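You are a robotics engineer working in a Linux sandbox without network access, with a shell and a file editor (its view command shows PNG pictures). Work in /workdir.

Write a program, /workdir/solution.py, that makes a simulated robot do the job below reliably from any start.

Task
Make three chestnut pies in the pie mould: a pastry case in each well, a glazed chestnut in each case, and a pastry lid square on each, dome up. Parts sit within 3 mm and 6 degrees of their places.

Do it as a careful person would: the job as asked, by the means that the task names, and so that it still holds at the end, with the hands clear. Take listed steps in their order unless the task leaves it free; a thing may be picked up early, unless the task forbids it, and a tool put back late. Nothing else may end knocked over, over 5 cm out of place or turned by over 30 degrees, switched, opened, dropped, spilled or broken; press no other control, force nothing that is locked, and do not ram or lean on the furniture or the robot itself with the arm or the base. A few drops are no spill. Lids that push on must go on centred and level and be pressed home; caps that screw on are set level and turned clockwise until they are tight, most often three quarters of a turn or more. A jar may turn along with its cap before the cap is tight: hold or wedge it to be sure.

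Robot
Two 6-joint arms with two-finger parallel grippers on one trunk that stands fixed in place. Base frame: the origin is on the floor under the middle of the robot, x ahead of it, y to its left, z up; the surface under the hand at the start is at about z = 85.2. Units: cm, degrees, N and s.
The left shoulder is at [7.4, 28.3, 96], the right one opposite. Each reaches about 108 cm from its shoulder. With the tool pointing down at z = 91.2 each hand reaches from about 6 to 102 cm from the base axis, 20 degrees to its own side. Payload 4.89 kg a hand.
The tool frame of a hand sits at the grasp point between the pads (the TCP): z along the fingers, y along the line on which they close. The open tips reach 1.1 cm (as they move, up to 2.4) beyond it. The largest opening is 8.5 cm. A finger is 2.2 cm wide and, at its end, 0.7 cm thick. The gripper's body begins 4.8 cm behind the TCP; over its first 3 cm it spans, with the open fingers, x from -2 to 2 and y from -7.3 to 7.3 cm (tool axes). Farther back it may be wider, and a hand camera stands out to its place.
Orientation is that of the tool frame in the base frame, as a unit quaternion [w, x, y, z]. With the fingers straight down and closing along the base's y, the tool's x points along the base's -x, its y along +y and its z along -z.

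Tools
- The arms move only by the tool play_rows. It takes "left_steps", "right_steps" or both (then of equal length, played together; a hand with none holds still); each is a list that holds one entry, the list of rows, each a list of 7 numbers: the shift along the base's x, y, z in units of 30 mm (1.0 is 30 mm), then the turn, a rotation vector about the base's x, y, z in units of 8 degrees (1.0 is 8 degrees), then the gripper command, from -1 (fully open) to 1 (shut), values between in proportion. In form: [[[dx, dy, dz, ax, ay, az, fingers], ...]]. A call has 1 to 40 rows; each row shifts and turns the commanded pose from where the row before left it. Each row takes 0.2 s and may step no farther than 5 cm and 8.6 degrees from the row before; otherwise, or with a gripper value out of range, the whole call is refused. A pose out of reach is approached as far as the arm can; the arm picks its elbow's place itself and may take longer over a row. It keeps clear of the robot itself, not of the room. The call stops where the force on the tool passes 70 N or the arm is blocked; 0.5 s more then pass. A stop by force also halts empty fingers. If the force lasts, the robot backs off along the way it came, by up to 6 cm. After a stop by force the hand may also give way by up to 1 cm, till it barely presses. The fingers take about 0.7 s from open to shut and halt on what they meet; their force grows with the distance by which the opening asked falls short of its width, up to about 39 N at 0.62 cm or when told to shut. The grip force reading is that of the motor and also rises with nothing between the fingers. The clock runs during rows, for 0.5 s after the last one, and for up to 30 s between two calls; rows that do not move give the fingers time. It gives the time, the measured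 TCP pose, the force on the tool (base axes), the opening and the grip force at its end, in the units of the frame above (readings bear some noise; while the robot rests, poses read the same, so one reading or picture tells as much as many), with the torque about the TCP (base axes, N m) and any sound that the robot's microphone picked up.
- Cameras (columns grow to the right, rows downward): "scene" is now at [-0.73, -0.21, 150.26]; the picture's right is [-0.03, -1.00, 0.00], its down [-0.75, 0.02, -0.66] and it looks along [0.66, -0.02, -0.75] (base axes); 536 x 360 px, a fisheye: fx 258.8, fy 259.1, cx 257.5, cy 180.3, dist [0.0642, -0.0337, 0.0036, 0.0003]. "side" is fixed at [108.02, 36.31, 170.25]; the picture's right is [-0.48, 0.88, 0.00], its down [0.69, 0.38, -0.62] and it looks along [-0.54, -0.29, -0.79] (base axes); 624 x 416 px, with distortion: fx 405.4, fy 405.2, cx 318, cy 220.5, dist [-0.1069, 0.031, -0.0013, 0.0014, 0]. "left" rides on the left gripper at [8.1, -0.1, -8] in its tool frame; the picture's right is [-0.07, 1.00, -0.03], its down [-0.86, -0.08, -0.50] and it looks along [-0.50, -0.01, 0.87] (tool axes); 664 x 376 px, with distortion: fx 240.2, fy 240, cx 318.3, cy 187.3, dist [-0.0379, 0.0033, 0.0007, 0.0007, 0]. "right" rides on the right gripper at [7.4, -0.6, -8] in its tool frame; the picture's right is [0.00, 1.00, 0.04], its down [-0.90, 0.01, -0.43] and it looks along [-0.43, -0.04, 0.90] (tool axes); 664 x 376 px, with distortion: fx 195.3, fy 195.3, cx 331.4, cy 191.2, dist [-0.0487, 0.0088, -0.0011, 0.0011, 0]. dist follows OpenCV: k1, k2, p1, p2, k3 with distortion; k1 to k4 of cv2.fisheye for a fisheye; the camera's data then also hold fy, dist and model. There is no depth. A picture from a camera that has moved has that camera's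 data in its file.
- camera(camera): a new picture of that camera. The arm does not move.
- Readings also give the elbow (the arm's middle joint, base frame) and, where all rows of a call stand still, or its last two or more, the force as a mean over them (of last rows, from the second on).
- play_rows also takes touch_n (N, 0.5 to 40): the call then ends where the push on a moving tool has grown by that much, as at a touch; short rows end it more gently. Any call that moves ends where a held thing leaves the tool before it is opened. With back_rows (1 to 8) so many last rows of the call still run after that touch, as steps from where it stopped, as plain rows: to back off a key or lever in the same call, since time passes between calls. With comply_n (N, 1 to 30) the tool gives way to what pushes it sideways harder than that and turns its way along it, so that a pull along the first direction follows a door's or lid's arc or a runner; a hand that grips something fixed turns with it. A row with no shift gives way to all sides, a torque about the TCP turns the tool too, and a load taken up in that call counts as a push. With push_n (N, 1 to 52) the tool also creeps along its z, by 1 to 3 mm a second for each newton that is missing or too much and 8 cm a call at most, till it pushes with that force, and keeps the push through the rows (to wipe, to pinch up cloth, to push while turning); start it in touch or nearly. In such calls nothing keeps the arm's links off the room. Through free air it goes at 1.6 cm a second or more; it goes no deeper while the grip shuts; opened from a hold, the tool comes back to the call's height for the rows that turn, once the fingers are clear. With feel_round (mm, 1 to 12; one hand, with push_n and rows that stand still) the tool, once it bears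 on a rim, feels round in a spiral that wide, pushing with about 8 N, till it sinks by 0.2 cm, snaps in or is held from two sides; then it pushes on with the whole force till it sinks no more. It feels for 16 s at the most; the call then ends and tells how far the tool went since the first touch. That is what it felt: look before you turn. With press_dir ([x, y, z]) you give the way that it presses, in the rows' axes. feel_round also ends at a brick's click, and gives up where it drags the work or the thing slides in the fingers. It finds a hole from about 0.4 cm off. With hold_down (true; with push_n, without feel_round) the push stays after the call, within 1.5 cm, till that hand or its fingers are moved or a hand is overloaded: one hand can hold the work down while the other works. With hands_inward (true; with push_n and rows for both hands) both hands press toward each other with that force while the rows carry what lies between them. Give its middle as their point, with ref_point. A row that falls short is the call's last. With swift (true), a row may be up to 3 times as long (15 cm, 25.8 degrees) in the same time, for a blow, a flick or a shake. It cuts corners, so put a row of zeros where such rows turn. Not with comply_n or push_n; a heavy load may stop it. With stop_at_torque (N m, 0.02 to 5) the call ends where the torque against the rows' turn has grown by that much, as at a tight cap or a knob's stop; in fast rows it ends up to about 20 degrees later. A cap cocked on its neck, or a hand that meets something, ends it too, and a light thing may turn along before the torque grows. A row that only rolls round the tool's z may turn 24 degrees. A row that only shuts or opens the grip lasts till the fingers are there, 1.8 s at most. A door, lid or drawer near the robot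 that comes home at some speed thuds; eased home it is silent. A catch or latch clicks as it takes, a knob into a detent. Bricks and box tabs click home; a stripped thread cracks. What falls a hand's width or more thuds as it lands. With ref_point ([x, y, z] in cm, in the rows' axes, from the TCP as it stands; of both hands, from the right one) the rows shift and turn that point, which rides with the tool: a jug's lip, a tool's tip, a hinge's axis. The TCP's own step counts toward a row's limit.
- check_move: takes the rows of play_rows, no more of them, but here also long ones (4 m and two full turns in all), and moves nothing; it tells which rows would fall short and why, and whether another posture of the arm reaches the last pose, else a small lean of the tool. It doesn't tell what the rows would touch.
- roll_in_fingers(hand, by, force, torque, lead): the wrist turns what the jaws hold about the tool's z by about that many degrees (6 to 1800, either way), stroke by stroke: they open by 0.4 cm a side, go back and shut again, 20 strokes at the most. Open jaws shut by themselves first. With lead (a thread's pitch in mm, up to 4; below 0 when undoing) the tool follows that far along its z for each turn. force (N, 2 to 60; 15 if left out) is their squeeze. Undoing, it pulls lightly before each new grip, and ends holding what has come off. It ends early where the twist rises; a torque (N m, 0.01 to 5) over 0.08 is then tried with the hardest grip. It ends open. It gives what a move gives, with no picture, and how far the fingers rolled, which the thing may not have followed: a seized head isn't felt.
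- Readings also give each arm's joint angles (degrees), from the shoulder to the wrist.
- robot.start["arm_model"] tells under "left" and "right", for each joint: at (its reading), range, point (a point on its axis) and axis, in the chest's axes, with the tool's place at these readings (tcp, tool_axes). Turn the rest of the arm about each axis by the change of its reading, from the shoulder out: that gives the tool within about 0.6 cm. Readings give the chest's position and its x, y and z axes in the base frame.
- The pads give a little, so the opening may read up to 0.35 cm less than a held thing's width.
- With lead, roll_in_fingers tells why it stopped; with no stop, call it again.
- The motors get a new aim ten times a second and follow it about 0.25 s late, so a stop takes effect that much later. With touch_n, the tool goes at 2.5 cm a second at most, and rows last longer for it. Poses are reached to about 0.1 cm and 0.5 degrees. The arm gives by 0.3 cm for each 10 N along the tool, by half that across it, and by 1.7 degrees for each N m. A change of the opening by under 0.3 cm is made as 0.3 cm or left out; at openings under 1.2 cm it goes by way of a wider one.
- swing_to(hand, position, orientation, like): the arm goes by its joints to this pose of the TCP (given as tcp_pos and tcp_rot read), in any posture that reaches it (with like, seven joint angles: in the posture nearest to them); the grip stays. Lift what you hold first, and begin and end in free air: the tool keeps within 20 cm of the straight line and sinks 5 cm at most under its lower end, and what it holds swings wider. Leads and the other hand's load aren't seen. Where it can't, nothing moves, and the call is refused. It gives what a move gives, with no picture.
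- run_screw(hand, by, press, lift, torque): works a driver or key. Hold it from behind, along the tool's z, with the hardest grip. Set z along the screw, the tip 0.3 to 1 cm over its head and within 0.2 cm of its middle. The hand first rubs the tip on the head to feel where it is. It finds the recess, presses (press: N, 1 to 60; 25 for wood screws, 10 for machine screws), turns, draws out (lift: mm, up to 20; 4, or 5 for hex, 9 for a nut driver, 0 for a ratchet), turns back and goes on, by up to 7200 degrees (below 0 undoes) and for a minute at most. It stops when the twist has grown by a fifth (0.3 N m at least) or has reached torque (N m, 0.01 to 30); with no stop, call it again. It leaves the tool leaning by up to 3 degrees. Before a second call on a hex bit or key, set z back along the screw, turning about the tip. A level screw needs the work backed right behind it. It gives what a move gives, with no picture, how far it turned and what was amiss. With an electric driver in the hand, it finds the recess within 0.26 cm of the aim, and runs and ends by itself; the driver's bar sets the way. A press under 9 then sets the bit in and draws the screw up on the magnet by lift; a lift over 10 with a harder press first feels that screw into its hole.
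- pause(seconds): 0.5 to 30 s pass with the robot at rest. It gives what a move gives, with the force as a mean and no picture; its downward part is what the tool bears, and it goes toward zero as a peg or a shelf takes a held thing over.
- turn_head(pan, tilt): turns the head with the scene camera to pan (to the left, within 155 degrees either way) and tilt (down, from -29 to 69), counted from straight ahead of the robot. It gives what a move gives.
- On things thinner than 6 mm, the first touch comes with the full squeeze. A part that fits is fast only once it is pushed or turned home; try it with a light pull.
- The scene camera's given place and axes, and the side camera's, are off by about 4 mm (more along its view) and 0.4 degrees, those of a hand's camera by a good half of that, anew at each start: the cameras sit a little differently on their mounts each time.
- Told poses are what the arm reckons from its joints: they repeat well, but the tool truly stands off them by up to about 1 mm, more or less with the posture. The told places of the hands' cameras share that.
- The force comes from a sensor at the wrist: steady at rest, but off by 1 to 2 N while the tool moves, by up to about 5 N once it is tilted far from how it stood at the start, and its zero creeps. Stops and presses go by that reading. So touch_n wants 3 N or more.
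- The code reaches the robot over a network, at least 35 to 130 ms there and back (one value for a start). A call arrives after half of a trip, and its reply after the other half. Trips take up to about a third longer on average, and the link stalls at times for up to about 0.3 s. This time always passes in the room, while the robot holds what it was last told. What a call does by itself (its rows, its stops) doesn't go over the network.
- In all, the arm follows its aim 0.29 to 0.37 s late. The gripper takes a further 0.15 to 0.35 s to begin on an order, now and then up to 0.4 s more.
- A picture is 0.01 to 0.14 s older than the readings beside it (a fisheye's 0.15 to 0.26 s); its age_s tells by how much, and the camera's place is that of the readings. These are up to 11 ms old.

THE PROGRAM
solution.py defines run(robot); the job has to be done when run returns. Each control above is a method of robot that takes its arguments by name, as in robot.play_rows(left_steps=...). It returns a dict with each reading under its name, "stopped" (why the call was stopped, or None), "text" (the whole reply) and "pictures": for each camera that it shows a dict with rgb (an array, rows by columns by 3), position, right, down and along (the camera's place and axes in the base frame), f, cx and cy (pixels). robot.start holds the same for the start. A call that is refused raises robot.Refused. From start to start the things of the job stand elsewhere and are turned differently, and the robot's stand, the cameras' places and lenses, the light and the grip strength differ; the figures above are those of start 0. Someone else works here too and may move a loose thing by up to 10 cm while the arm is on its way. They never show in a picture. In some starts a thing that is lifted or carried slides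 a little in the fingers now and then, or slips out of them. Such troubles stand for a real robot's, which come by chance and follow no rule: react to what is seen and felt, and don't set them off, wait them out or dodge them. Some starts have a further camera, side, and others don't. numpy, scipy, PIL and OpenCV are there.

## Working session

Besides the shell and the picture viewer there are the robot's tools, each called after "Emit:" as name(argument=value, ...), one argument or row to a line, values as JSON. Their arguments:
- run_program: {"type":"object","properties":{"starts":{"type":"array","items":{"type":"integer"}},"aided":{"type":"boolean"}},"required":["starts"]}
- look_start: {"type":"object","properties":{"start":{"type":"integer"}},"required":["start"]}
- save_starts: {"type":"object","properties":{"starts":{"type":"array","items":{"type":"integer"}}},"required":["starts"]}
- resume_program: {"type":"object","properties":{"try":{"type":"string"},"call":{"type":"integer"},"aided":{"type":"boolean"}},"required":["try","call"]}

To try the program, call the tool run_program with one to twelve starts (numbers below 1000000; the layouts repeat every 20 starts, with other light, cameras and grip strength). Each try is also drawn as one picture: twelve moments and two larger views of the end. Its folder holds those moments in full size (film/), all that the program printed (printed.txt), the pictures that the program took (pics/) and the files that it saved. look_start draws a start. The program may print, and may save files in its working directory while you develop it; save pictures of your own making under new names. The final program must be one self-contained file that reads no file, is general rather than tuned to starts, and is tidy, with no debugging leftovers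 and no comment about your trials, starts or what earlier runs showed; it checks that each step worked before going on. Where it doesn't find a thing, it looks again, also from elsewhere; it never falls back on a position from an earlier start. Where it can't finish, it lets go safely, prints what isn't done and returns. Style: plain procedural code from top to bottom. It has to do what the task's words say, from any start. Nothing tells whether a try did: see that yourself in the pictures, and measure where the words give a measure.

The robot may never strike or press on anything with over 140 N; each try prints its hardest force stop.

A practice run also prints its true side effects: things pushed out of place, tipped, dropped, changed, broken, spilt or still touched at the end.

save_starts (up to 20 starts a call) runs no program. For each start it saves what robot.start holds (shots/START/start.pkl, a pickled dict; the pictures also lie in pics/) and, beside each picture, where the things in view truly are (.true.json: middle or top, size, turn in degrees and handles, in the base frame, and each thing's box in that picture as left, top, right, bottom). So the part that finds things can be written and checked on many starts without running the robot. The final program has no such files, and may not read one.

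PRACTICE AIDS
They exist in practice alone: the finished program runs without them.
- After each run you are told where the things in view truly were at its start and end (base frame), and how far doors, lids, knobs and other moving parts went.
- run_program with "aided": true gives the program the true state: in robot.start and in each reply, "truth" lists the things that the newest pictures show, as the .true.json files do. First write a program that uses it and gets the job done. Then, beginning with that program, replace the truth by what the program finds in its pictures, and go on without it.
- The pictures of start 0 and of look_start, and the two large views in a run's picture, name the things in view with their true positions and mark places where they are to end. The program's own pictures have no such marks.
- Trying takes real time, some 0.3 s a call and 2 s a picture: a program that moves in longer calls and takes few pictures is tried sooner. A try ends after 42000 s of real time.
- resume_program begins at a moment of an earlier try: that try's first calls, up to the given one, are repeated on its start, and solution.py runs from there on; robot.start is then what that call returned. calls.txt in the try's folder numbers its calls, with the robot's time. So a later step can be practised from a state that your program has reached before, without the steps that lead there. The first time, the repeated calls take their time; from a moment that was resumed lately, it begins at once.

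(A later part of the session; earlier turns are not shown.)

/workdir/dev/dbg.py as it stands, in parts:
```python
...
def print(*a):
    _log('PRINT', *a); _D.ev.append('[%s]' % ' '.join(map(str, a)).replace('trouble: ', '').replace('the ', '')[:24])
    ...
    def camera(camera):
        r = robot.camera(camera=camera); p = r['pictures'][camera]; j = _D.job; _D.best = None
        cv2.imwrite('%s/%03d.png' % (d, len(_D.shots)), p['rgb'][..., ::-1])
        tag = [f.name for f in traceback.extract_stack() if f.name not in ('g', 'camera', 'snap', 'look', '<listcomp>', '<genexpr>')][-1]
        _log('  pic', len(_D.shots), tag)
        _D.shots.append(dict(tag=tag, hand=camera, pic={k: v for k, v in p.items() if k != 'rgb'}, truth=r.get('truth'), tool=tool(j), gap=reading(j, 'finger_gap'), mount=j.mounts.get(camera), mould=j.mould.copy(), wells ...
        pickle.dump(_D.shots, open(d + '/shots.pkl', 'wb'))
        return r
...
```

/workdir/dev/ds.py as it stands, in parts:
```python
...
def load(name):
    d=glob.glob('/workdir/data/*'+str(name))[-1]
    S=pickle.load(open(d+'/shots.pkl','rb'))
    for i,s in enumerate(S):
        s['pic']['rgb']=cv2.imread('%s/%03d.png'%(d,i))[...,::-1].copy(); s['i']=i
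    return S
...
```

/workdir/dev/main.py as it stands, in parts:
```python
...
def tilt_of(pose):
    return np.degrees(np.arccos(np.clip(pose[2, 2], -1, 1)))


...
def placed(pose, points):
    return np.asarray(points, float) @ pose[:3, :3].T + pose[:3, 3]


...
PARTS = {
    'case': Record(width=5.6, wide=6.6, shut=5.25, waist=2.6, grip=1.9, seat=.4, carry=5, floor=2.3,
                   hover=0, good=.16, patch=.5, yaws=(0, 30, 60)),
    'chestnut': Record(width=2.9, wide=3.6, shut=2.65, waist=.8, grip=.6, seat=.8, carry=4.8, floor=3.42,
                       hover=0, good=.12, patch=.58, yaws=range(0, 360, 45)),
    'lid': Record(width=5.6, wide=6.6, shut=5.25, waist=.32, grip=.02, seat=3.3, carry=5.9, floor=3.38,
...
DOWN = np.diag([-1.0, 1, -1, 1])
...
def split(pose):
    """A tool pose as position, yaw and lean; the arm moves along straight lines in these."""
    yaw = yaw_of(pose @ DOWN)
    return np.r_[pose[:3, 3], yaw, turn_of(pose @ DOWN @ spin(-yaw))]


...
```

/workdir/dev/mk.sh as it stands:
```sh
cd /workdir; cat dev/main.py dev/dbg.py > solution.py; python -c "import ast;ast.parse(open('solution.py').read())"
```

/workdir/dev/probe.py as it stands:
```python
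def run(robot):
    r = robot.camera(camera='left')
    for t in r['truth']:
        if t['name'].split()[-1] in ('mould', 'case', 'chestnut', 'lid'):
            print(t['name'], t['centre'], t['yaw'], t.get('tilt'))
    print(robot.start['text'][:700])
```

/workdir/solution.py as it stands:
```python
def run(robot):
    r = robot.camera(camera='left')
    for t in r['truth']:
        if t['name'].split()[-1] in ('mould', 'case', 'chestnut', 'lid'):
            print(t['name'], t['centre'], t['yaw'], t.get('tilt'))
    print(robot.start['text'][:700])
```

Emit:
resume_program(
  try="055_start916",
  call=392,
  aided=true,
)

```text
start 916: the program ran to its end; ended at 655 s after 1 calls; force stops 0; side effects: mp lid3 is still touched; picture: runs/056_start916/film.png
truly, at the start (base frame, cm): pie mould middle [66.9, -1.1, 87.0], turned -123.0 degrees; pastry case middle [74.6, 41.3, 87.3], turned 164.0 degrees; glazed chestnut middle [53.5, 9.3, 87.4], turned -128.0 degrees; pastry lid middle [40.0, -3.4, 87.4], turned -140.0 degrees; pastry case middle [65.5, 34.4, 87.9], turned -116.0 degrees; glazed chestnut middle [46.4, 15.2, 87.4], turned -35.0 degrees; pastry lid middle [44.3, -12.0, 87.4], turned 114.0 degrees; pastry case middle [51.6, -20.4, 87.9], turned 54.0 degrees; glazed chestnut middle [48.7, 8.9, 87.4], turned 150.0 degrees; pastry lid middle [70.5, 22.5, 87.4], turned 24.0 degrees; green board middle [45.2, -11.5, 86.2], turned 41.0 degrees; shallow chestnut dish middle [49.3, 11.5, 86.7], turned 78.0 degrees; blue board middle [68.0, 29.8, 86.2], turned 32.0 degrees
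truly, at the end (base frame, cm): pie mould middle [66.9, -1.1, 87.0], turned -123.0 degrees; pastry case middle [62.6, -7.9, 87.7], turned 147.0 degrees; glazed chestnut middle [62.8, -8.3, 87.7], turned -123.0 degrees; pastry lid middle [71.4, 5.8, 90.1], turned -123.0 degrees; pastry case middle [67.0, -1.1, 87.7], turned -123.0 degrees; glazed chestnut middle [66.9, -1.1, 87.7], turned -132.0 degrees; pastry lid middle [67.0, -1.1, 90.1], turned 147.0 degrees; pastry case middle [71.4, 5.8, 87.7], turned 58.0 degrees; glazed chestnut middle [71.5, 5.8, 87.7], turned 59.0 degrees; pastry lid middle [62.6, -8.0, 91.0], turned -33.0 degrees; green board middle [45.2, -11.5, 86.2], turned 41.0 degrees; shallow chestnut dish middle [49.3, 11.5, 86.7], turned 78.0 degrees; small pan support middle [90.1, -5.2, 88.5], turned 35.0 degrees; large pan support middle [91.2, -24.0, 88.6], turned 73.0 degrees; blue board middle [68.0, 29.8, 86.2], turned 32.0 degrees
truly, parts that move: scale power button slides from 0 (shut) to 2 (open) mm: -0 at the start, -0 to -0 on the way, -0 at the end; scale tare button slides from 0 (shut) to 2 (open) mm: -0 at the start, -0 to -0 on the way, -0 at the end
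pie mould [66.9, -1.1, 87.0] -123.0 0
pastry case [62.6, -7.9, 87.7] 147.0 0
glazed chestnut [62.8, -8.3, 87.7] -123.0 0
pastry lid [71.4, 5.8, 90.1] -123.0 0
pastry case [67.0, -1.1, 87.7] -123.0 0
glazed chestnut [66.9, -1.1, 87.7] -132.0 0
pastry lid [67.0, -1.1, 90.1] 147.0 0
pastry case [71.4, 5.8, 87.7] 58.0 0
glazed chestnut [71.5, 5.8, 87.7] 59.0 0
pastry lid [62.6, -8.0, 91.0] -33.0 22
clock: 654.9
left_tcp_pos: [63.13, -8.29, 91.71]
left_tcp_rot: [-0.067, 0.282, 0.957, 0.023]
left_ft_force: [-0.1, 0.0, 0.0]
left_wrist_torque: [0.01, -0.03, -0.01]
left_finger_gap: 5.28
left_finger_force: 2.1
left_joint angles: [31.4, 45.4, 0.0, 57.5, 94.8, 90.5, -1.4]
left_elbow: [31.51, 25.7, 125.81]
right_tcp_pos: [40.01, -57.99, 116.25]
right_tcp_rot: [0.0, 0.0, 1.0, 0.0]
right_ft_force: [0.7, 0.4, 0.1]
right_wrist_torque: [-0.05, 0.08, -0.03]
right_finger_gap: 8.52
right_finger_force: 0.2
right_joint angles: [-46.1, -19.1, 0.0, 102.8, 83.7, 90.0, -46.1]
right_elbow: [-3.11, -31.5, 136.2]
left joints allow a turn about the tool's z of: [170.0, -170.0]
chest position: [0.0, -0.0, 96.0]
c
```

Emit:
resume_program(
  try="055_start916",
  call=397,
  aided=true,
)

```text
start 916: the program ran to its end; ended at 662 s after 1 calls; force stops 0; side effects: none; picture: runs/057_start916/film.png
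truly, at the start (base frame, cm): pie mould middle [66.9, -1.1, 87.0], turned -123.0 degrees; pastry case middle [74.6, 41.3, 87.3], turned 164.0 degrees; glazed chestnut middle [53.5, 9.3, 87.4], turned -128.0 degrees; pastry lid middle [40.0, -3.4, 87.4], turned -140.0 degrees; pastry case middle [65.5, 34.4, 87.9], turned -116.0 degrees; glazed chestnut middle [46.4, 15.2, 87.4], turned -35.0 degrees; pastry lid middle [44.3, -12.0, 87.4], turned 114.0 degrees; pastry case middle [51.6, -20.4, 87.9], turned 54.0 degrees; glazed chestnut middle [48.7, 8.9, 87.4], turned 150.0 degrees; pastry lid middle [70.5, 22.5, 87.4], turned 24.0 degrees; green board middle [45.2, -11.5, 86.2], turned 41.0 degrees; shallow chestnut dish middle [49.3, 11.5, 86.7], turned 78.0 degrees; blue board middle [68.0, 29.8, 86.2], turned 32.0 degrees
truly, at the end (base frame, cm): pie mould middle [66.9, -1.1, 87.0], turned -123.0 degrees; pastry case middle [62.6, -7.9, 87.7], turned 147.0 degrees; pastry lid middle [71.4, 5.8, 90.1], turned -123.0 degrees; pastry case middle [67.0, -1.1, 87.7], turned -123.0 degrees; pastry lid middle [67.0, -1.1, 90.1], turned 147.0 degrees; pastry case middle [71.4, 5.8, 87.7], turned 58.0 degrees; pastry lid middle [62.3, -7.8, 90.1], turned -33.0 degrees; green board middle [45.2, -11.5, 86.2], turned 41.0 degrees; small pan support middle [90.1, -5.2, 88.5], turned 35.0 degrees; shallow chestnut dish middle [49.3, 11.5, 86.7], turned 78.0 degrees; large pan support middle [91.2, -24.0, 88.6], turned 73.0 degrees; blue board middle [68.0, 29.8, 86.2], turned 32.0 degrees
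pie mould [66.9, -1.1, 87.0] -123.0 0
pastry case [62.6, -7.9, 87.7] 147.0 0
glazed chestnut [62.8, -8.3, 87.7] -123.0 0
pastry lid [71.4, 5.8, 90.1] -123.0 0
pastry case [67.0, -1.1, 87.7] -123.0 0
pastry lid [67.0, -1.1, 90.1] 147.0 0
pastry case [71.4, 5.8, 87.7] 58.0 0
pastry lid [62.3, -7.8, 90.1] -33.0 0
clock: 661.5
left_tcp_pos: [65.89, -10.1, 95.73]
left_tcp_rot: [0.001, 0.282, 0.959, 0.0]
left_ft_force: [-0.4, 0.4, -0.8]
left_wrist_torque: [-0.06, -0.08, -0.03]
left_finger_gap: 8.52
left_finger_force: 0.0
left_joint angles: [31.3, 44.1, 0.0, 55.6, 99.7, 90.0, -1.5]
left_elbow: [30.91, 26.0, 126.51]
right_tcp_pos: [40.01, -57.99, 116.26]
right_tcp_rot: [0.0, 0.0, 1.0, 0.0]
right_ft_force: [0.7, 0.3, 0.0]
right_wrist_torque: [-0.04, 0.08, -0.02]
right_finger_gap: 8.52
right_finger_force: 0.2
right_joint angles: [-46.1, -19.1, 0.0, 102.8, 83.7, 90.0, -46.1]
right_elbow: [-3.11, -31.5, 136.2]
left joints allow a turn about the tool's z of: [170.0, -170.0]
chest position: [0.0, -0.0, 96.0]
ch
```

```bash
cd /workdir && sed -i "/text/d" dev/probe.py && cp dev/probe.py solution.py; grep -n camera runs/055_start916/calls.txt | tail -32 | cut -d: -f2 | tr '\n' ';'
```

```text
258 434.8 s camera;267 449.2 s camera;274 459.8 s camera;282 473.6 s camera;284 476.8 s camera;287 481.7 s camera;296 497.1 s camera;303 507.6 s camera;311 521.2 s camera;319 541.3 s camera;321 543.0 s camera;323 544.7 s camera;325 546.5 s camera;328 554.7 s camera;330 561.5 s camera;333 564.3 s camera;342 579.7 s camera;349 589.8 s camera;351 593.5 s camera;354 596.6 s camera;357 599.7 s camera;360 602.8 s camera;369 617.7 s camera;376 627.7 s camera;378 630.9 s camera;381 634.1 s camera;390 649.6 s camera;398 661.5 s camera;413 680.1 s camera;415 682.5 s camera;417 684.2 s camera;419 686.0 s camera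;
```

Emit:
resume_program(
  try="055_start916",
  call=390,
  aided=true,
)

```text
start 916: the program ran to its end; ended at 650 s after 1 calls; force stops 0; side effects: mp lid3 is still touched; picture: runs/058_start916/film.png
truly, at the start (base frame, cm): pie mould middle [66.9, -1.1, 87.0], turned -123.0 degrees; pastry case middle [74.6, 41.3, 87.3], turned 164.0 degrees; glazed chestnut middle [53.5, 9.3, 87.4], turned -128.0 degrees; pastry lid middle [40.0, -3.4, 87.4], turned -140.0 degrees; pastry case middle [65.5, 34.4, 87.9], turned -116.0 degrees; glazed chestnut middle [46.4, 15.2, 87.4], turned -35.0 degrees; pastry lid middle [44.3, -12.0, 87.4], turned 114.0 degrees; pastry case middle [51.6, -20.4, 87.9], turned 54.0 degrees; glazed chestnut middle [48.7, 8.9, 87.4], turned 150.0 degrees; pastry lid middle [70.5, 22.5, 87.4], turned 24.0 degrees; green board middle [45.2, -11.5, 86.2], turned 41.0 degrees; shallow chestnut dish middle [49.3, 11.5, 86.7], turned 78.0 degrees; blue board middle [68.0, 29.8, 86.2], turned 32.0 degrees
truly, at the end (base frame, cm): pie mould middle [66.9, -1.1, 87.0], turned -123.0 degrees; pastry case middle [62.5, -8.0, 87.7], turned 147.0 degrees; glazed chestnut middle [62.5, -8.1, 87.7], turned -128.0 degrees; pastry lid middle [71.4, 5.8, 90.1], turned -123.0 degrees; pastry case middle [67.0, -1.1, 87.7], turned -123.0 degrees; glazed chestnut middle [66.9, -1.1, 87.7], turned -132.0 degrees; pastry lid middle [67.0, -1.1, 90.1], turned 147.0 degrees; pastry case middle [71.4, 5.8, 87.7], turned 58.0 degrees; glazed chestnut middle [71.5, 5.8, 87.7], turned 59.0 degrees; pastry lid middle [62.5, -8.0, 91.8], turned -32.0 degrees; green board middle [45.2, -11.5, 86.2], turned 41.0 degrees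; shallow chestnut dish middle [49.3, 11.5, 86.7], turned 78.0 degrees; small pan support middle [90.1, -5.2, 88.5], turned 35.0 degrees; large pan support middle [91.2, -24.0, 88.6], turned 73.0 degrees; blue board middle [68.0, 29.8, 86.2], turned 32.0 degrees
truly, parts that move: scale power button slides from 0 (shut) to 2 (open) mm: -0 at the start, -0 to -0 on the way, -0 at the end; scale tare button slides from 0 (shut) to 2 (open) mm: -0 at the start, -0 to -0 on the way, -0 at the end
pie mould [66.9, -1.1, 87.0] -123.0 0
pastry case [62.5, -8.0, 87.7] 147.0 0
glazed chestnut [62.5, -8.1, 87.7] -128.0 0
pastry lid [71.4, 5.8, 90.1] -123.0 0
pastry case [67.0, -1.1, 87.7] -123.0 0
glazed chestnut [66.9, -1.1, 87.7] -132.0 0
pastry lid [67.0, -1.1, 90.1] 147.0 0
pastry case [71.4, 5.8, 87.7] 58.0 0
glazed chestnut [71.5, 5.8, 87.7] 59.0 0
pastry lid [62.5, -8.0, 91.8] -32.0 10
```

```bash
cd /workdir && cp dev/main.py solution.py; cat runs/052_start606/printed.txt | cut -c1-900; echo; cat runs/051_start606/printed.txt | cut -c1-600 | head -20; wc -l runs/052_start606/log.txt; cat runs/055_start916/pics/436_left.json; ls data | wc -l; ls data | tail -50 | tr '\n' ' '; cat dev/ds.py; du -sh data runs
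```

```text
(-0.03, 1) n7/-10 l2/0 l2/-1 l2/0 l2/0 n4/5,a1/-2 l2/1 l4/0 a1/-4 l4/0 l2/0 l2/0
(-0.03, 3) n1/-5 l2/1 l2/-1 l2/0 l2/0 l2/0 n2/1 l2/1 l3/0 l2/0 l2/0 l2/0 l2/0 n6/327 a2/1 l2/0 l3/0 n4/-15,l2/0 l2/-1
(0.12, 1) l2/0 l2/0 l2/-1 l2/1 l2/0 l2/0 l2/1 l2/-1 l2/0 l2/-1 l3/0 l3/-2 l2/1 l2/0 l3/0
(0.12, 3) l2/-1 l2/0 l2/1 l2/1 l2/0 l2/0 l2/-1 l2/-1 l2/0 l2/0 l2/1 l2/0 l2/1 l2/0 n3/-3,l7/-178,a3/-1
(0.27, 1) l2/-1 l2/-1 l2/1 l2/-1 n3/-2,l3/0,a1/-2 l1/-2 l2/1 l1/-2 l2/1 l2/0 l4/-1 l2/0 l2/1 l2/0 l8/0
(0.27, 3) n1/2,l2/0 l2/-1 l2/-1 l3/0 l2/-1 l2/1 l3/0 l1/2 l2/0 l2/1 l2/-1 l2/0 l2/0 l3/-1 l2/2,a0/2 l2/0 l2/1 l2/1 l2/0 l2/0 l2/0
probe only

(0.12, 1) . . .n1/10,a1/1 . . . .l1/0 . . . .n4/-9,a0/2 . . . . .
(0.24, 1) . . . . . . . . . . . . .l0/2 . . .
(0.36, 1) . . . .n1/0 . . . .n1/0,l1/-1,a1/-1 . . .l1/0 . .l0/1 . . .
probe only
420 runs/052_start606/log.txt
{"position": [56.09, -4.15, 101.76], "right": [0.5846, 0.8111, 0.0226], "down": [0.7407, -0.5448, 0.3932], "along": [0.3311, -0.2131, -0.9192], "f": 224.4, "cx": 337.6, "cy": 185.0, "fy": 224.6, "dist": [-0.0211, 0.0147, -0.0003, -0.0004, 0], "model": "radial", "age_s": 0.048}68
027_start307 027_start309 027_start310 027_start311 027_start312 027_start313 027_start317 028_start306 029_start312 030_start310 031_start400 031_start405 031_start414 031_start418 033_start415 033_start416 033_start418 034_start415 036_start504 042_start313 042_start410 042_start411 042_start504 043_start412 043_start417 043_start419 044_start417 045_start510 045_start511 045_start512 045_start513 045_start514 045_start515 045_start516 045_start517 045_start518 045_start519 046_start600 046_start601 046_start602 046_start603 046_start604 046_start605 046_start606 046_start607 046_start608 046_start609 053_start703 053_start707 053_start713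 import pickle, glob, cv2, numpy as np, os
def load(name):
    d=glob.glob('/workdir/data/*'+str(name))[-1]
    S=pickle.load(open(d+'/shots.pkl','rb'))
    for i,s in enumerate(S):
        s['pic']['rgb']=cv2.imread('%s/%03d.png'%(d,i))[...,::-1].copy(); s['i']=i
    return S
def sheet(ims,n,path,scale=1):
    h=max(i.shape[0] for i in ims); w=max(i.shape[1] for i in ims)
    out=np.zeros((h*((len(ims)+n-1)//n),w*n,3),np.uint8)
    for k,i in enumerate(ims):
        if i.ndim==2: i=np.dstack([i]*3)
        out[k//n*h:k//n*h+i.shape[0],k%n*w:k%n*w+i.shape[1]]=i
    if scale!=1: out=cv2.resize(out,None,fx=scale,fy=scale,interpolation=cv2.INTER_AREA if scale<1 else cv2.INTER_CUBIC)
    cv2.imwrite(path,out[...,::-1])
import json
def starts():
    for d in sorted(glob.glob('/workdir/shots/*'),key=lambda d:int(d.split('/')[-1])):
        st=pickle.load(open(d+'/start.pkl','rb'))
        for c,p in st['pictures'].items():
            yield dict(start=int(d.split('/')[-1]),hand=c,pic=p,tag='start',truth=json.load(open('%s/pics/000_%s.true.json'%(d,c)))['things'],r=st)
def runpics(name):
    out=[]
    for f in sorted(glob.glob('/workdir/runs/*%s/pics/*.json'%name)):
        b=os.path.basename(f)
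        if b.startswith('000') or 'true' in b: continue
        p=json.load(open(f)); p['rgb']=cv2.imread(f[:-5]+'.png')[...,::-1].copy(); p['name']=b[:-5]; out.append(p)
    return out
2.1G	data
3.8G	runs
```

```bash
cd /workdir && cat > dev/probe2.py <<'E'
def run(robot):
    r = robot.camera(camera='left')
    for t in r['truth']:
        if t['name'].split()[-1] in ('chestnut', 'lid', 'case') and abs(t['centre'][1] + 8) < 2:
            print(t)
    print(robot.start['text'][:260])
E
cp dev/probe2.py solution.py
```

```text
(no output)
```

Emit:
resume_program(
  try="055_start916",
  call=390,
  aided=true,
)

```text
start 916: the program ran to its end; ended at 650 s after 1 calls; force stops 0; side effects: mp lid3 is still touched; picture: runs/059_start916/film.png
truly, at the start (base frame, cm): pie mould middle [66.9, -1.1, 87.0], turned -123.0 degrees; pastry case middle [74.6, 41.3, 87.3], turned 164.0 degrees; glazed chestnut middle [53.5, 9.3, 87.4], turned -128.0 degrees; pastry lid middle [40.0, -3.4, 87.4], turned -140.0 degrees; pastry case middle [65.5, 34.4, 87.9], turned -116.0 degrees; glazed chestnut middle [46.4, 15.2, 87.4], turned -35.0 degrees; pastry lid middle [44.3, -12.0, 87.4], turned 114.0 degrees; pastry case middle [51.6, -20.4, 87.9], turned 54.0 degrees; glazed chestnut middle [48.7, 8.9, 87.4], turned 150.0 degrees; pastry lid middle [70.5, 22.5, 87.4], turned 24.0 degrees; green board middle [45.2, -11.5, 86.2], turned 41.0 degrees; shallow chestnut dish middle [49.3, 11.5, 86.7], turned 78.0 degrees; blue board middle [68.0, 29.8, 86.2], turned 32.0 degrees
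truly, at the end (base frame, cm): pie mould middle [66.9, -1.1, 87.0], turned -123.0 degrees; pastry case middle [62.5, -8.0, 87.7], turned 147.0 degrees; glazed chestnut middle [62.5, -8.1, 87.7], turned -128.0 degrees; pastry lid middle [71.4, 5.8, 90.1], turned -123.0 degrees; pastry case middle [67.0, -1.1, 87.7], turned -123.0 degrees; pastry lid middle [67.0, -1.1, 90.1], turned 147.0 degrees; pastry case middle [71.4, 5.8, 87.7], turned 58.0 degrees; pastry lid middle [62.5, -8.0, 91.8], turned -32.0 degrees; green board middle [45.2, -11.5, 86.2], turned 41.0 degrees; shallow chestnut dish middle [49.3, 11.5, 86.7], turned 78.0 degrees; small pan support middle [90.1, -5.2, 88.5], turned 35.0 degrees; large pan support middle [91.2, -24.0, 88.6], turned 73.0 degrees; blue board middle [68.0, 29.8, 86.2], turned 32.0 degrees
{'name': 'pastry case', 'centre': [62.5, -8.0, 87.7], 'size': [5.6, 5.6, 2.9], 'yaw': 147.0, 'tilt': 0, 'foot_top_z': [86.3, 89.2]}
{'name': 'glazed chestnut', 'centre': [62.5, -8.1, 87.7], 'size': [3.0, 2.9, 2.1], 'yaw': -128.0, 'tilt': 0, 'foot_top_z': [86.7, 88.8]}
{'name': 'pastry lid', 'centre': [62.5, -8.0, 91.8], 'size': [5.6, 5.6, 1.8], 'yaw': -32.0, 'tilt': 10, 'foot_top_z': [90.4, 93.2]}
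taken
```

Emit:
resume_program(
  try="055_start916",
  call=391,
  aided=true,
)

```text
start 916: the program ran to its end; ended at 652 s after 1 calls; force stops 0; side effects: mp lid3 is still touched; picture: runs/060_start916/film.png
truly, at the start (base frame, cm): pie mould middle [66.9, -1.1, 87.0], turned -123.0 degrees; pastry case middle [74.6, 41.3, 87.3], turned 164.0 degrees; glazed chestnut middle [53.5, 9.3, 87.4], turned -128.0 degrees; pastry lid middle [40.0, -3.4, 87.4], turned -140.0 degrees; pastry case middle [65.5, 34.4, 87.9], turned -116.0 degrees; glazed chestnut middle [46.4, 15.2, 87.4], turned -35.0 degrees; pastry lid middle [44.3, -12.0, 87.4], turned 114.0 degrees; pastry case middle [51.6, -20.4, 87.9], turned 54.0 degrees; glazed chestnut middle [48.7, 8.9, 87.4], turned 150.0 degrees; pastry lid middle [70.5, 22.5, 87.4], turned 24.0 degrees; green board middle [45.2, -11.5, 86.2], turned 41.0 degrees; shallow chestnut dish middle [49.3, 11.5, 86.7], turned 78.0 degrees; blue board middle [68.0, 29.8, 86.2], turned 32.0 degrees
truly, at the end (base frame, cm): pie mould middle [66.9, -1.1, 87.0], turned -123.0 degrees; pastry case middle [62.5, -8.0, 87.7], turned 147.0 degrees; glazed chestnut middle [62.5, -8.1, 87.7], turned -128.0 degrees; pastry lid middle [71.4, 5.8, 90.1], turned -123.0 degrees; pastry case middle [67.0, -1.1, 87.7], turned -123.0 degrees; pastry lid middle [67.0, -1.1, 90.1], turned 147.0 degrees; pastry case middle [71.4, 5.8, 87.7], turned 58.0 degrees; pastry lid middle [62.8, -8.1, 90.7], turned -33.0 degrees; green board middle [45.2, -11.5, 86.2], turned 41.0 degrees; shallow chestnut dish middle [49.3, 11.5, 86.7], turned 78.0 degrees; small pan support middle [90.1, -5.2, 88.5], turned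 35.0 degrees; large pan support middle [91.2, -24.0, 88.6], turned 73.0 degrees; blue board middle [68.0, 29.8, 86.2], turned 32.0 degrees
{'name': 'pastry case', 'centre': [62.5, -8.0, 87.7], 'size': [5.6, 5.6, 2.9], 'yaw': 147.0, 'tilt': 0, 'foot_top_z': [86.3, 89.2]}
{'name': 'glazed chestnut', 'centre': [62.5, -8.1, 87.7], 'size': [3.0, 2.9, 2.1], 'yaw': -128.0, 'tilt': 0, 'foot_top_z': [86.7, 88.8]}
{'name': 'pastry lid', 'centre': [62.8, -8.1, 90.7], 'size': [5.6, 5.6, 1.8], 'yaw': -33.0, 'tilt': 2, 'foot_top_z': [89.7, 91.7]}
clock: 651.7
left_tcp_pos: [63.11, -8.3, 92.57]
left_tcp_rot: [-0.067, 0.282, 0.957, 0.023]
left_ft_force: [-1.6, 0.0, -0.9]
left_wrist_torque: [0.01, -0.24, -0.02]
left_finger_gap: 5.28
left_finger_force: 1.3
left_joint angles: [31.4, 45.1, 0.0, 56.7, 93.7, 9
```

```bash
cd /workdir && sh dev/mk.sh && grep -l "in_hand" dev/t*.py; cat $(grep -l "in_hand" dev/t*.py | tail -1)
```

```text
dev/t41.py
# first inspection after each placing, from the logs
import re,glob,sys,numpy as np,collections
np.set_printoptions(precision=2,suppress=True)
R=collections.defaultdict(list)
for f in sorted(g for p in sys.argv[1:] for g in glob.glob('/workdir/runs/%s*/log.txt'%p)):
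    h=None
    for l in open(f):
        m=re.search(r'in_hand <(\S+) (\S+) (\S+)',l)
        if m: h=[float(x) for x in m.groups()]
        m=re.search(r"inspect \('(\w+)', \d\) <(\S+) (\S+) .*TRUE \[\s*(\S+)\s+(\S+)",l)
        if m and h: R[m[1]].append(h+[float(x) for x in m.groups()[1:]]); h=None
for k,A in R.items():
    A=np.array(A); print(k,len(A),'in hand',A[:,:3].mean(0),A[:,:3].std(0),'seen rms',np.sqrt((A[:,3:5]**2).mean(0)),'true rms',np.sqrt((A[:,5:]**2).mean(0)),'max',abs(A[:,5:]).max(0))
```

Emit:
run_program(
  starts=[916,913,900],
  aided=true,
)

```text
start 916: the program ran to its end; ended at 518 s after 310 calls; force stops 0; side effects: none; picture: runs/061_start916/film.png
truly, at the start (base frame, cm): pie mould middle [66.9, -1.1, 87.0], turned -123.0 degrees; pastry case middle [74.6, 41.3, 87.3], turned 164.0 degrees; glazed chestnut middle [53.5, 9.3, 87.4], turned -128.0 degrees; pastry lid middle [40.0, -3.4, 87.4], turned -140.0 degrees; pastry case middle [65.5, 34.4, 87.9], turned -116.0 degrees; glazed chestnut middle [46.4, 15.2, 87.4], turned -35.0 degrees; pastry lid middle [44.3, -12.0, 87.4], turned 114.0 degrees; pastry case middle [51.6, -20.4, 87.9], turned 54.0 degrees; glazed chestnut middle [48.7, 8.9, 87.4], turned 150.0 degrees; pastry lid middle [70.5, 22.5, 87.4], turned 24.0 degrees; green board middle [45.2, -11.5, 86.2], turned 41.0 degrees; shallow chestnut dish middle [49.3, 11.5, 86.7], turned 78.0 degrees; blue board middle [68.0, 29.8, 86.2], turned 32.0 degrees
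truly, at the end (base frame, cm): pie mould middle [66.9, -1.1, 87.0], turned -123.0 degrees; pastry case middle [62.6, -7.9, 87.7], turned 147.0 degrees; glazed chestnut middle [62.6, -7.9, 87.7], turned -128.0 degrees; pastry lid middle [71.4, 5.8, 90.1], turned -123.0 degrees; pastry case middle [67.0, -1.1, 87.7], turned -122.0 degrees; glazed chestnut middle [67.0, -1.1, 87.7], turned -21.0 degrees; pastry lid middle [67.0, -1.1, 90.1], turned 147.0 degrees; pastry case middle [71.5, 5.9, 87.7], turned 57.0 degrees; glazed chestnut middle [71.4, 5.9, 87.7], turned 50.0 degrees; pastry lid middle [62.5, -8.0, 90.1], turned -32.0 degrees
truly, parts that move: scale tare button slides from 0 (shut) to 2 (open) mm: -0 at the start, -0 to -0 on the way, -0 at the end; scale power button slides from 0 (shut) to 2 (open) mm: -0 at the start, -0 to -0 on the way, -0 at the end
M ca C F ca ca / ch D ch N N ch N ch D ch N N / li li li /
OK 0.20 0.11 0.17 | 0.13/y-7 0.11/y12 0.17/y-5 | 0.07 0.10 0.03 | 63 pics

start 913: the program ran to its end; ended at 553 s after 329 calls; force stops 0; side effects: none; picture: runs/061_start913/film.png
truly, at the start (base frame, cm): pie mould middle [65.4, -7.5, 86.6], turned -142.0 degrees; pastry case middle [36.0, -12.7, 87.6], turned 42.0 degrees; glazed chestnut middle [59.0, 5.2, 87.1], turned -149.0 degrees; pastry lid middle [82.8, 7.6, 87.0], turned 46.0 degrees; pastry case middle [82.4, 25.6, 87.0], turned 111.0 degrees; glazed chestnut middle [59.4, 11.7, 87.1], turned 140.0 degrees; pastry lid middle [42.9, -17.3, 87.0], turned 134.0 degrees; pastry case middle [74.7, 10.3, 87.6], turned 130.0 degrees; glazed chestnut middle [56.0, 8.1, 87.1], turned -126.0 degrees; pastry lid middle [48.9, -23.7, 87.0],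 turned 170.0 degrees; green board middle [41.8, -19.2, 85.8], turned 45.0 degrees; shallow chestnut dish middle [58.7, 7.7, 86.3], turned 46.0 degrees; blue board middle [75.5, 12.7, 85.8], turned 48.0 degrees
truly, at the end (base frame, cm): pie mould middle [65.4, -7.5, 86.6], turned -142.0 degrees; pastry case middle [71.8, -2.6, 87.4], turned 38.0 degrees; glazed chestnut middle [58.8, -12.5, 87.4], turned -142.0 degrees; pastry lid middle [59.0, -12.6, 89.7], turned 38.0 degrees; pastry case middle [59.0, -12.5, 87.4], turned 38.0 degrees; glazed chestnut middle [65.4, -7.6, 87.4], turned 37.0 degrees; pastry lid middle [71.9, -2.5, 89.7], turned 128.0 degrees; pastry case middle [65.4, -7.5, 87.4], turned 128.0 degrees; glazed chestnut middle [71.9, -2.4, 87.4], turned -143.0 degrees; pastry lid middle [65.4, -7.5, 89.7], turned 128.0 degrees
truly, parts that move: scale power button slides from 0 (shut) to 2 (open) mm: -0 at the start, -0 to -0 on the way, -0 at the end; scale tare button slides from 0 (shut) to 2 (open) mm: -0 at the start, -0 to -0 on the way, -0 at the end
M ca C F ca ca / ch D ch N N N N ch N ch N N N N / li li li /
OK 0.16 0.05 0.10 | 0.09 0.11 0.13 | 0.03 0.00 0.11 | 65 pics

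start 900: the program ran to its end; ended at 515 s after 321 calls; force stops 0; side effects: none; picture: runs/061_start900/film.png
truly, at the start (base frame, cm): pie mould middle [61.5, -2.7, 86.3], turned 35.0 degrees; pastry case middle [79.7, 35.4, 86.7], turned -47.0 degrees; glazed chestnut middle [52.4, 9.7, 86.8], turned 168.0 degrees; pastry lid middle [77.1, 16.1, 86.7], turned 85.0 degrees; pastry case middle [61.2, 16.4, 86.7], turned 159.0 degrees; glazed chestnut middle [51.1, 16.3, 86.8], turned 10.0 degrees; pastry lid middle [39.0, -8.6, 86.7], turned 106.0 degrees; pastry case middle [35.5, -0.9, 87.3], turned 52.0 degrees; glazed chestnut middle [46.2, 13.3, 86.8], turned -117.0 degrees; pastry lid middle [41.4, -18.1, 86.7], turned 159.0 degrees; shallow chestnut dish middle [49.4, 12.3, 86.0], turned 28.0 degrees; blue board middle [71.1, 22.1, 85.5], turned 50.0 degrees; green board middle [40.1, -8.9, 85.5], turned 21.0 degrees
truly, at the end (base frame, cm): pie mould middle [61.5, -2.7, 86.3], turned 35.0 degrees; pastry case middle [61.5, -2.7, 87.1], turned -145.0 degrees; glazed chestnut middle [61.4, -2.7, 87.1], turned -146.0 degrees; pastry lid middle [54.8, -7.4, 89.4], turned 35.0 degrees; pastry case middle [54.7, -7.3, 87.1], turned 125.0 degrees; glazed chestnut middle [54.7, -7.2, 87.1], turned 37.0 degrees; pastry lid middle [61.5, -2.8, 89.4], turned 125.0 degrees; pastry case middle [68.3, 1.9, 87.1], turned 35.0 degrees; glazed chestnut middle [68.2, 1.9, 87.1], turned -163.0 degrees; pastry lid middle [68.3, 2.0, 89.4], turned 125.0 degrees
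truly, parts that move: scale power button slides from 0 (shut) to 2 (open) mm: -0 at the start, -0 to -0 on the way, -0 at the end; scale tare button slides from 0 (shut) to 2 (open) mm: -0 at the start, -0 to -0 on the way, -0 at the end
M ca C F ca ca / ch N N N ch D ch N N ch D ch N / li li li /
OK 0.09 0.05 0.09 | 0.09/y-18 0.11 0.17 | 0.07 0.10 0.07 | 64 pics
```

```bash
cd /workdir && cp dev/main.py solution.py && cat > dev/t59.py <<'E'
# collect in-hand shots with truth
import sys; sys.path.insert(0,'dev')
import glob,pickle,cv2,numpy as np
from main import *
np.set_printoptions(precision=2,suppress=True,linewidth=200)
out=[]
for d in sorted(glob.glob('data/0*')):
    try: S=pickle.load(open(d+'/shots.pkl','rb'))
    except Exception: continue
    for i,s in enumerate(S):
        if s.get('tag')!='place' or s.get('mount') is None: continue
        n=[len(w) for w in s['wells']]; kind=list(PARTS)[min(min(n),2)]
        t=None
        if s.get('truth'):
            T=[t for t in s['truth'] if t['name'].endswith(kind)]
            t=min(T,key=lambda t:norm(t['centre']-placed(s['tool'],(0,0,1.5))),default=None)
        out.append(dict(s,kind=kind,t=t,file='%s/%03d.png'%(d,i)))
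pickle.dump(out,open('data/inhand.pkl','wb'))
for k in PARTS:
    A=[s for s in out if s['kind']==k and s['t'] and int(s['file'][5:8])>=31]
    R=np.array([placed(inv(s['tool']),s['t']['centre']) for s in A]); m=np.median(R,0)
    print(k,len(A),len([s for s in out if s['kind']==k]),m)
    for s in out:
        if s['kind']==k and s['t']:
            r=placed(inv(s['tool']),s['t']['centre'])-m
            if norm(r)>.4 or s['t']['tilt']>5: print('  ',s['file'],r,s['t']['tilt'],'lean %.0f'%tilt_of(s['tool']@DOWN),s['gap'])
E
python3 dev/t59.py
```

```text
case 147 270 [ 0.05 -0.01  2.55]
   data/019_start219/012.png [-0.13  0.04  0.43] 0 lean 0 5.12
   data/019_start219/049.png [-0.23  0.01  3.33] 0 lean 0 2.61
   data/019_start219/054.png [-0.15 -0.    3.32] 0 lean 0 2.97
   data/019_start219/066.png [-0.24  0.18  3.29] 0 lean 0 3.0
   data/024_start201/008.png [0.01 0.02 0.56] 1 lean 0 5.13
   data/024_start201/016.png [0.06 0.01 0.62] 0 lean 0 5.08
   data/024_start219/008.png [-0.19  0.01  0.43] 1 lean 0 5.12
   data/027_start312/016.png [-0.11  0.04  0.65] 0 lean 0 5.08
   data/027_start317/012.png [0.01 0.11 0.49] 0 lean 0 5.08
   data/031_start414/016.png [-0.03  0.01  0.42] 0 lean 0 5.08
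   data/031_start414/025.png [-0.03 -0.03  0.44] 0 lean 5 5.08
   data/033_start416/031.png [ 0.05 -0.12  0.71] 0 lean 0 5.08
   data/036_start504/026.png [ 0.14 -0.16  0.31] 6 lean 0 5.04
   data/036_start504/170.png [-0.31  0.04 -0.79] 16 lean 0 5.04
   data/036_start504/171.png [-0.4   0.01 -1.23] 18 lean 0 5.04
   data/036_start504/179.png [ 0.05 -0.02  0.41] 1 lean 0 5.04
   data/036_start504/180.png [ 0.42 -0.   -0.52] 18 lean 0 5.04
   data/036_start504/190.png [ 0.27  0.   -0.3 ] 0 lean 0 5.08
   data/036_start504/191.png [ 0.33  0.   -0.54] 0 lean 0 5.0
   data/036_start504/192.png [ 0.73 -0.01 -1.26] 20 lean 0 5.0
   data/036_start504/200.png [-0.43 -0.01 -0.85] 23 lean 0 4.91
   data/036_start504/201.png [-0.42 -0.04 -1.07] 24 lean 0 4.91
   data/036_start504/209.png [ 0.53 -0.04 -1.07] 17 lean 0 5.04
   data/036_start504/210.png [ 0.61 -0.05 -1.56] 35 lean 0 5.08
   data/036_start504/221.png [ 0.2   0.08 -1.08] 19 lean 0 5.08
   data/036_start504/229.png [-0.22  0.02 -0.33] 7 lean 0 5.08
   data/036_start504/238.png [ 0.11  0.04 -0.2 ] 7 lean 0 5.08
   data/036_start504/239.png [ 0.19  0.03 -0.32] 11 lean 0 5.08
   data/036_start504/247.png [-0.4  -0.02 -0.8 ] 18 lean 0 5.08
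   data/036_start504/248.png [-0.37 -0.   -0.96] 19 lean 1 5.08
   data/036_start504/256.png [ 0.28 -0.01 -0.82] 18 lean 0 5.08
   data/036_start504/257.png [ 0.25 -0.02 -0.99] 17 lean 0 5.08
   data/036_start504/299.png [-0.38  0.03 -0.73] 17 lean 0 5.08
   data/036_start504/300.png [-0.35 -0.01 -1.11] 18 lean 0 5.08
   data/036_start504/308.png [ 0.3  -0.04 -0.88] 17 lean 0 5.08
   data/036_start504/309.png [ 0.31 -0.04 -1.1 ] 17 lean 0 5.08
   data/036_start504/317.png [-0.33  0.03 -0.6 ] 18 lean 0 5.08
   data/036_start504/318.png [-0.33  0.01 -0.94] 18 lean 0 5.04
   data/036_start504/326.png [ 0.55  0.02 -0.87] 22 lean 0 4.91
   data/036_start504/327.png [ 0.53  0.   -0.97] 23 lean 0 4.91
   data/036_start504/335.png [-0.42  0.03 -1.38] 17 lean 0 5.08
   data/036_start504/336.png [-0.34 -0.01 -1.38] 16 lean 0 5.08
   data/036_start504/344.png [ 0.44 -0.01 -0.67] 22 lean 0 4.91
   data/036_start504/345.png [ 0.45 -0.01 -1.01] 33 lean 0 4.91
   data/036_start504/353.png [-0.38 -0.02 -0.98] 18 lean 0 5.08
   data/036_start504/354.png [-0.36  0.01 -1.34] 17 lean 0 5.08
   data/036_start504/362.png [ 0.48 -0.04 -0.85] 21 lean 0 4.91
   data/036_start504/363.png [ 0.5  -0.02 -0.9 ] 24 lean 0 4.91
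   data/036_start504/371.png [-0.35  0.   -0.67] 18 lean 1 5.08
   data/036_start504/372.png [-0.37  0.02 -0.94] 18 lean 0 5.08
   data/036_start504/380.png [ 0.51  0.01 -0.58] 22 lean 0 4.91
   data/036_start504/381.png [ 0.51 -0.01 -0.72] 23 lean 0 4.91
   data/036_start504/389.png [-0.33 -0.01 -0.58] 18 lean 0 5.08
   data/036_start504/390.png [-0.39 -0.03 -0.7 ] 17 lean 0 5.08
chestnut 64 302 [-0.    0.01  1.96]
   data/027_start307/053.png [-0.03 -0.02 -0.21] 7 lean 0 3.0
   data/027_start307/054.png [-0.02  0.01 -0.22] 8 lean 0 3.0
   data/027_start307/074.png [-0.03 -0.02 -0.18] 7 lean 0 3.0
   data/027_start307/079.png [-0.06 -0.02 -0.23] 6 lean 0 3.0
   data/027_start307/084.png [-0.02  0.02 -0.24] 8 lean 0 3.0
   data/027_start307/088.png [-0.01 -0.02 -0.16] 10 lean 0 3.0
   data/027_start307/089.png [ 0.    0.06 -0.17] 10 lean 0 3.0
   data/027_start307/093.png [ 0.02 -0.04 -0.2 ] 6 lean 0 3.0
   data/027_start307/094.png [-0.09 -0.05 -0.16] 10 lean 0 3.0
   data/027_start307/098.png [-0.04 -0.02 -0.17] 14 lean 0 2.96
   data/027_start307/099.png [-0.02  0.02 -0.12] 14 lean 0 2.96
   data/027_start307/103.png [-0.06  0.   -0.17] 11 lean 0 2.96
   data/027_start307/104.png [-0.07  0.02 -0.11] 10 lean 0 2.96
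   data/027_start307/108.png [-0.05 -0.04 -0.12] 10 lean 0 2.96
   data/027_start307/109.png [-0.08  0.04 -0.09] 11 lean 0 2.96
   data/027_start307/115.png [-0.02 -0.02 -0.14] 9 lean 0 2.96
   data/027_start307/116.png [-0.07  0.   -0.15] 10 lean 0 2.96
   data/027_start307/120.png [-0.12  0.02 -0.18] 11 lean 0 2.96
   data/027_start307/121.png [-0.05  0.01 -0.16] 11 lean 0 2.96
   data/027_start307/125.png [-0.01 -0.06 -0.07] 6 lean 0 2.96
   data/027_start307/126.png [-0.01  0.05 -0.17] 10 lean 0 2.96
   data/027_start307/130.png [-0.11 -0.04 -0.13] 10 lean 0 2.96
   data/027_start307/131.png [ 0.   -0.01 -0.15] 10 lean 0 2.96
   data/027_start307/136.png [-0.03 -0.08 -0.13] 6 lean 0 2.96
   data/027_start307/137.png [-0.02  0.03 -0.12] 10 lean 1 2.96
   data/027_start307/141.png [ 0.02  0.01 -0.17] 7 lean 0 3.0
   data/027_start307/142.png [-0.03  0.03 -0.19] 11 lean 0 3.0
   data/027_start307/146.png [-0.06  0.   -0.24] 8 lean 0 3.0
   data/027_start307/147.png [-0.02 -0.   -0.31] 10 lean 0 3.0
   data/027_start307/151.png [-0.04 -0.01 -0.16] 10 lean 0 2.96
   data/027_start307/152.png [-0.03  0.03 -0.08] 11 lean 0 2.96
   data/027_start307/158.png [-0.09  0.01 -0.13] 8 lean 0 2.96
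   data/027_start307/159.png [-0.1  -0.   -0.22] 11 lean 0 2.96
   data/027_start307/163.png [ 0.04 -0.01 -0.2 ] 9 lean 0 2.96
   data/027_start307/164.png [-0.04  0.   -0.13] 10 lean 0 2.96
   data/027_start307/168.png [-0.01 -0.04 -0.08] 13 lean 0 2.96
   data/027_start307/169.png [ 0.02 -0.03 -0.14] 13 lean 0 2.96
   data/027_start307/173.png [-0.07  0.01 -0.12] 13 lean 0 2.96
   data/027_start307/174.png [-0.06 -0.02 -0.07] 13 lean 0 2.96
   data/027_start307/178.png [ 0.05 -0.04 -0.17] 14 lean 0 2.96
   data/027_start307/179.png [ 0.04 -0.03 -0.16] 14 lean 0 2.96
   data/027_start307/183.png [-0.01  0.02 -0.06] 8 lean 0 2.96
   data/027_start307/184.png [-0.    0.01 -0.12] 10 lean 0 2.96
   data/027_start307/188.png [-0.07  0.04 -0.2 ] 8 lean 0 2.96
   data/027_start307/189.png [-0.04 -0.03 -0.19] 11 lean 0 2.96
   data/027_start307/193.png [-0.04 -0.03 -0.22] 9 lean 0 3.0
   data/027_start307/194.png [-0.04 -0.05 -0.17] 11 lean 0 3.0
   data/027_start307/198.png [-0.03 -0.04 -0.2 ] 10 lean 0 2.96
   data/027_start307/199.png [-0.03  0.05 -0.11] 10 lean 0 2.96
   data/027_start307/203.png [ 0.03  0.01 -0.09] 10 lean 0 2.96
   data/027_start307/204.png [-0.04 -0.02 -0.14] 10 lean 0 2.96
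   data/027_start307/208.png [-0.07 -0.02 -0.07] 8 lean 0 2.96
   data/027_start307/209.png [-0.03 -0.04 -0.16] 10 lean 0 2.96
   data/027_start307/213.png [-0.02 -0.04 -0.16] 8 lean 0 2.96
   data/027_start307/214.png [-0.04 -0.02 -0.12] 11 lean 0 2.96
   data/027_start307/218.png [-0.05  0.04 -0.19] 9 lean 0 2.96
   data/027_start307/219.png [-0.01 -0.05 -0.16] 11 lean 0 2.96
   data/027_start307/235.png [-0.02  0.03 -0.12] 11 lean 0 2.96
   data/027_start307/236.png [-0.06  0.03 -0.14] 11 lean 0 2.96
   data/033_start415/140.png [ 0.31 -0.04  4.19] 0 lean 0 4.97
   data/033_start415/144.png [-0.11  0.04  4.23] 0 lean 0 4.91
lid 59 168 [-0.01 -0.01  1.28]
   data/024_start219/059.png [-0.27  0.06  0.39] 0 lean 10 5.08
   data/027_start302/054.png [0.05 0.04 0.43] 0 lean 0 5.08
   data/027_start309/045.png [-0.04 -0.01  0.4 ] 0 lean 0 5.12
   data/042_start410/062.png [-0.13 -0.04  0.23] 6 lean 0 5.27
```

```bash
cd /workdir && cat > dev/probe3.py <<'E'
import pickle, os
def run(robot):
    q = robot.pause(seconds=.5); r = robot.camera(camera='left')
    for t in r['truth']:
        if t['name'].split()[-1] in ('lid',) and abs(t['centre'][1] - q['left_tcp_pos'][1]) < 3:
            print(t)
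    print(q['text'][:260])
    pickle.dump((q, r), open('probe.pkl', 'wb'))
E
cp dev/probe3.py solution.py
```

```text
(no output)
```

Emit:
resume_program(
  try="055_start916",
  call=390,
  aided=true,
)

```text
start 916: the program ran to its end; ended at 651 s after 2 calls; force stops 0; side effects: mp lid3 is still touched; picture: runs/062_start916/film.png
truly, at the start (base frame, cm): pie mould middle [66.9, -1.1, 87.0], turned -123.0 degrees; pastry case middle [74.6, 41.3, 87.3], turned 164.0 degrees; glazed chestnut middle [53.5, 9.3, 87.4], turned -128.0 degrees; pastry lid middle [40.0, -3.4, 87.4], turned -140.0 degrees; pastry case middle [65.5, 34.4, 87.9], turned -116.0 degrees; glazed chestnut middle [46.4, 15.2, 87.4], turned -35.0 degrees; pastry lid middle [44.3, -12.0, 87.4], turned 114.0 degrees; pastry case middle [51.6, -20.4, 87.9], turned 54.0 degrees; glazed chestnut middle [48.7, 8.9, 87.4], turned 150.0 degrees; pastry lid middle [70.5, 22.5, 87.4], turned 24.0 degrees; green board middle [45.2, -11.5, 86.2], turned 41.0 degrees; shallow chestnut dish middle [49.3, 11.5, 86.7], turned 78.0 degrees; blue board middle [68.0, 29.8, 86.2], turned 32.0 degrees
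truly, at the end (base frame, cm): pie mould middle [66.9, -1.1, 87.0], turned -123.0 degrees; pastry case middle [62.5, -8.0, 87.7], turned 147.0 degrees; glazed chestnut middle [62.5, -8.1, 87.7], turned -128.0 degrees; pastry lid middle [71.4, 5.8, 90.1], turned -123.0 degrees; pastry case middle [67.0, -1.1, 87.7], turned -123.0 degrees; pastry lid middle [67.0, -1.1, 90.1], turned 147.0 degrees; pastry case middle [71.4, 5.8, 87.7], turned 58.0 degrees; pastry lid middle [62.5, -8.0, 91.8], turned -32.0 degrees; green board middle [45.2, -11.5, 86.2], turned 41.0 degrees; shallow chestnut dish middle [49.3, 11.5, 86.7], turned 78.0 degrees; small pan support middle [90.1, -5.2, 88.5], turned 35.0 degrees; large pan support middle [91.2, -24.0, 88.6], turned 73.0 degrees; blue board middle [68.0, 29.8, 86.2], turned 32.0 degrees
{'name': 'pastry lid', 'centre': [62.5, -8.0, 91.8], 'size': [5.6, 5.6, 1.8], 'yaw': -32.0, 'tilt': 10, 'foot_top_z': [90.4, 93.2]}
clock: 650.7
left_tcp_pos: [62.55, -7.98, 93.75]
left_tcp_rot: [-0.001, 0.279, 0.96, -0.001]
left_ft_force: [-0.3, 0.6, -0.9]
left_mean force: [-0.53, 0.74, -1.01]
left_wrist_torque: [-0.09, -0.06, -0.01]
left_finger_gap: 5.28
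left_finger_force: 1.8
left_joint
```

Emit:
resume_program(
  try="055_start916",
  call=388,
  aided=true,
)

```text
start 916: the program ran to its end; ended at 647 s after 2 calls; force stops 0; side effects: mp lid3 is still touched; picture: runs/063_start916/film.png
truly, at the start (base frame, cm): pie mould middle [66.9, -1.1, 87.0], turned -123.0 degrees; pastry case middle [74.6, 41.3, 87.3], turned 164.0 degrees; glazed chestnut middle [53.5, 9.3, 87.4], turned -128.0 degrees; pastry lid middle [40.0, -3.4, 87.4], turned -140.0 degrees; pastry case middle [65.5, 34.4, 87.9], turned -116.0 degrees; glazed chestnut middle [46.4, 15.2, 87.4], turned -35.0 degrees; pastry lid middle [44.3, -12.0, 87.4], turned 114.0 degrees; pastry case middle [51.6, -20.4, 87.9], turned 54.0 degrees; glazed chestnut middle [48.7, 8.9, 87.4], turned 150.0 degrees; pastry lid middle [70.5, 22.5, 87.4], turned 24.0 degrees; green board middle [45.2, -11.5, 86.2], turned 41.0 degrees; shallow chestnut dish middle [49.3, 11.5, 86.7], turned 78.0 degrees; blue board middle [68.0, 29.8, 86.2], turned 32.0 degrees
truly, at the end (base frame, cm): pie mould middle [66.9, -1.1, 87.0], turned -123.0 degrees; pastry case middle [62.5, -8.0, 87.7], turned 147.0 degrees; glazed chestnut middle [62.5, -8.1, 87.7], turned -128.0 degrees; pastry lid middle [71.4, 5.8, 90.1], turned -123.0 degrees; pastry case middle [67.0, -1.1, 87.7], turned -123.0 degrees; glazed chestnut middle [66.9, -1.1, 87.7], turned -132.0 degrees; pastry lid middle [67.0, -1.1, 90.1], turned 147.0 degrees; pastry case middle [71.4, 5.8, 87.7], turned 58.0 degrees; glazed chestnut middle [71.5, 5.8, 87.7], turned 59.0 degrees; pastry lid middle [70.5, 22.5, 92.5], turned 24.0 degrees; blue board middle [68.0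, 29.8, 86.2], turned 32.0 degrees; shallow chestnut dish middle [49.3, 11.5, 86.7], turned 78.0 degrees; kitchen scale middle [94.1, 34.4, 87.0], turned 102.0 degrees; small pan support middle [90.1, -5.2, 88.5], turned 35.0 degrees; green board middle [45.2, -11.5, 86.2], turned 41.0 degrees
truly, parts that move: scale power button slides from 0 (shut) to 2 (open) mm: -0 at the start, -0 to -0 on the way, -0 at the end; scale tare button slides from 0 (shut) to 2 (open) mm: -0 at the start, -0 to -0 on the way, -0 at the end
{'name': 'pastry lid', 'centre': [70.5, 22.5, 92.5], 'size': [5.6, 5.6, 1.8], 'yaw': 24.0, 'tilt': 0, 'foot_top_z': [91.6, 93.4]}
clock: 646.4
left_tcp_pos: [70.51, 22.53, 93.73]
left_tcp_rot: [0.0, -0.207, 0.978, 0.001]
left_ft_force: [-0.9, -0.2, -1.0]
left_mean force: [-0.81, 0.21, -0.88]
left_wrist_torque: [0.02, -0.16, -0.03]
left_finger_gap: 5.28
left_finger_force: 2.0
left_joint a
```

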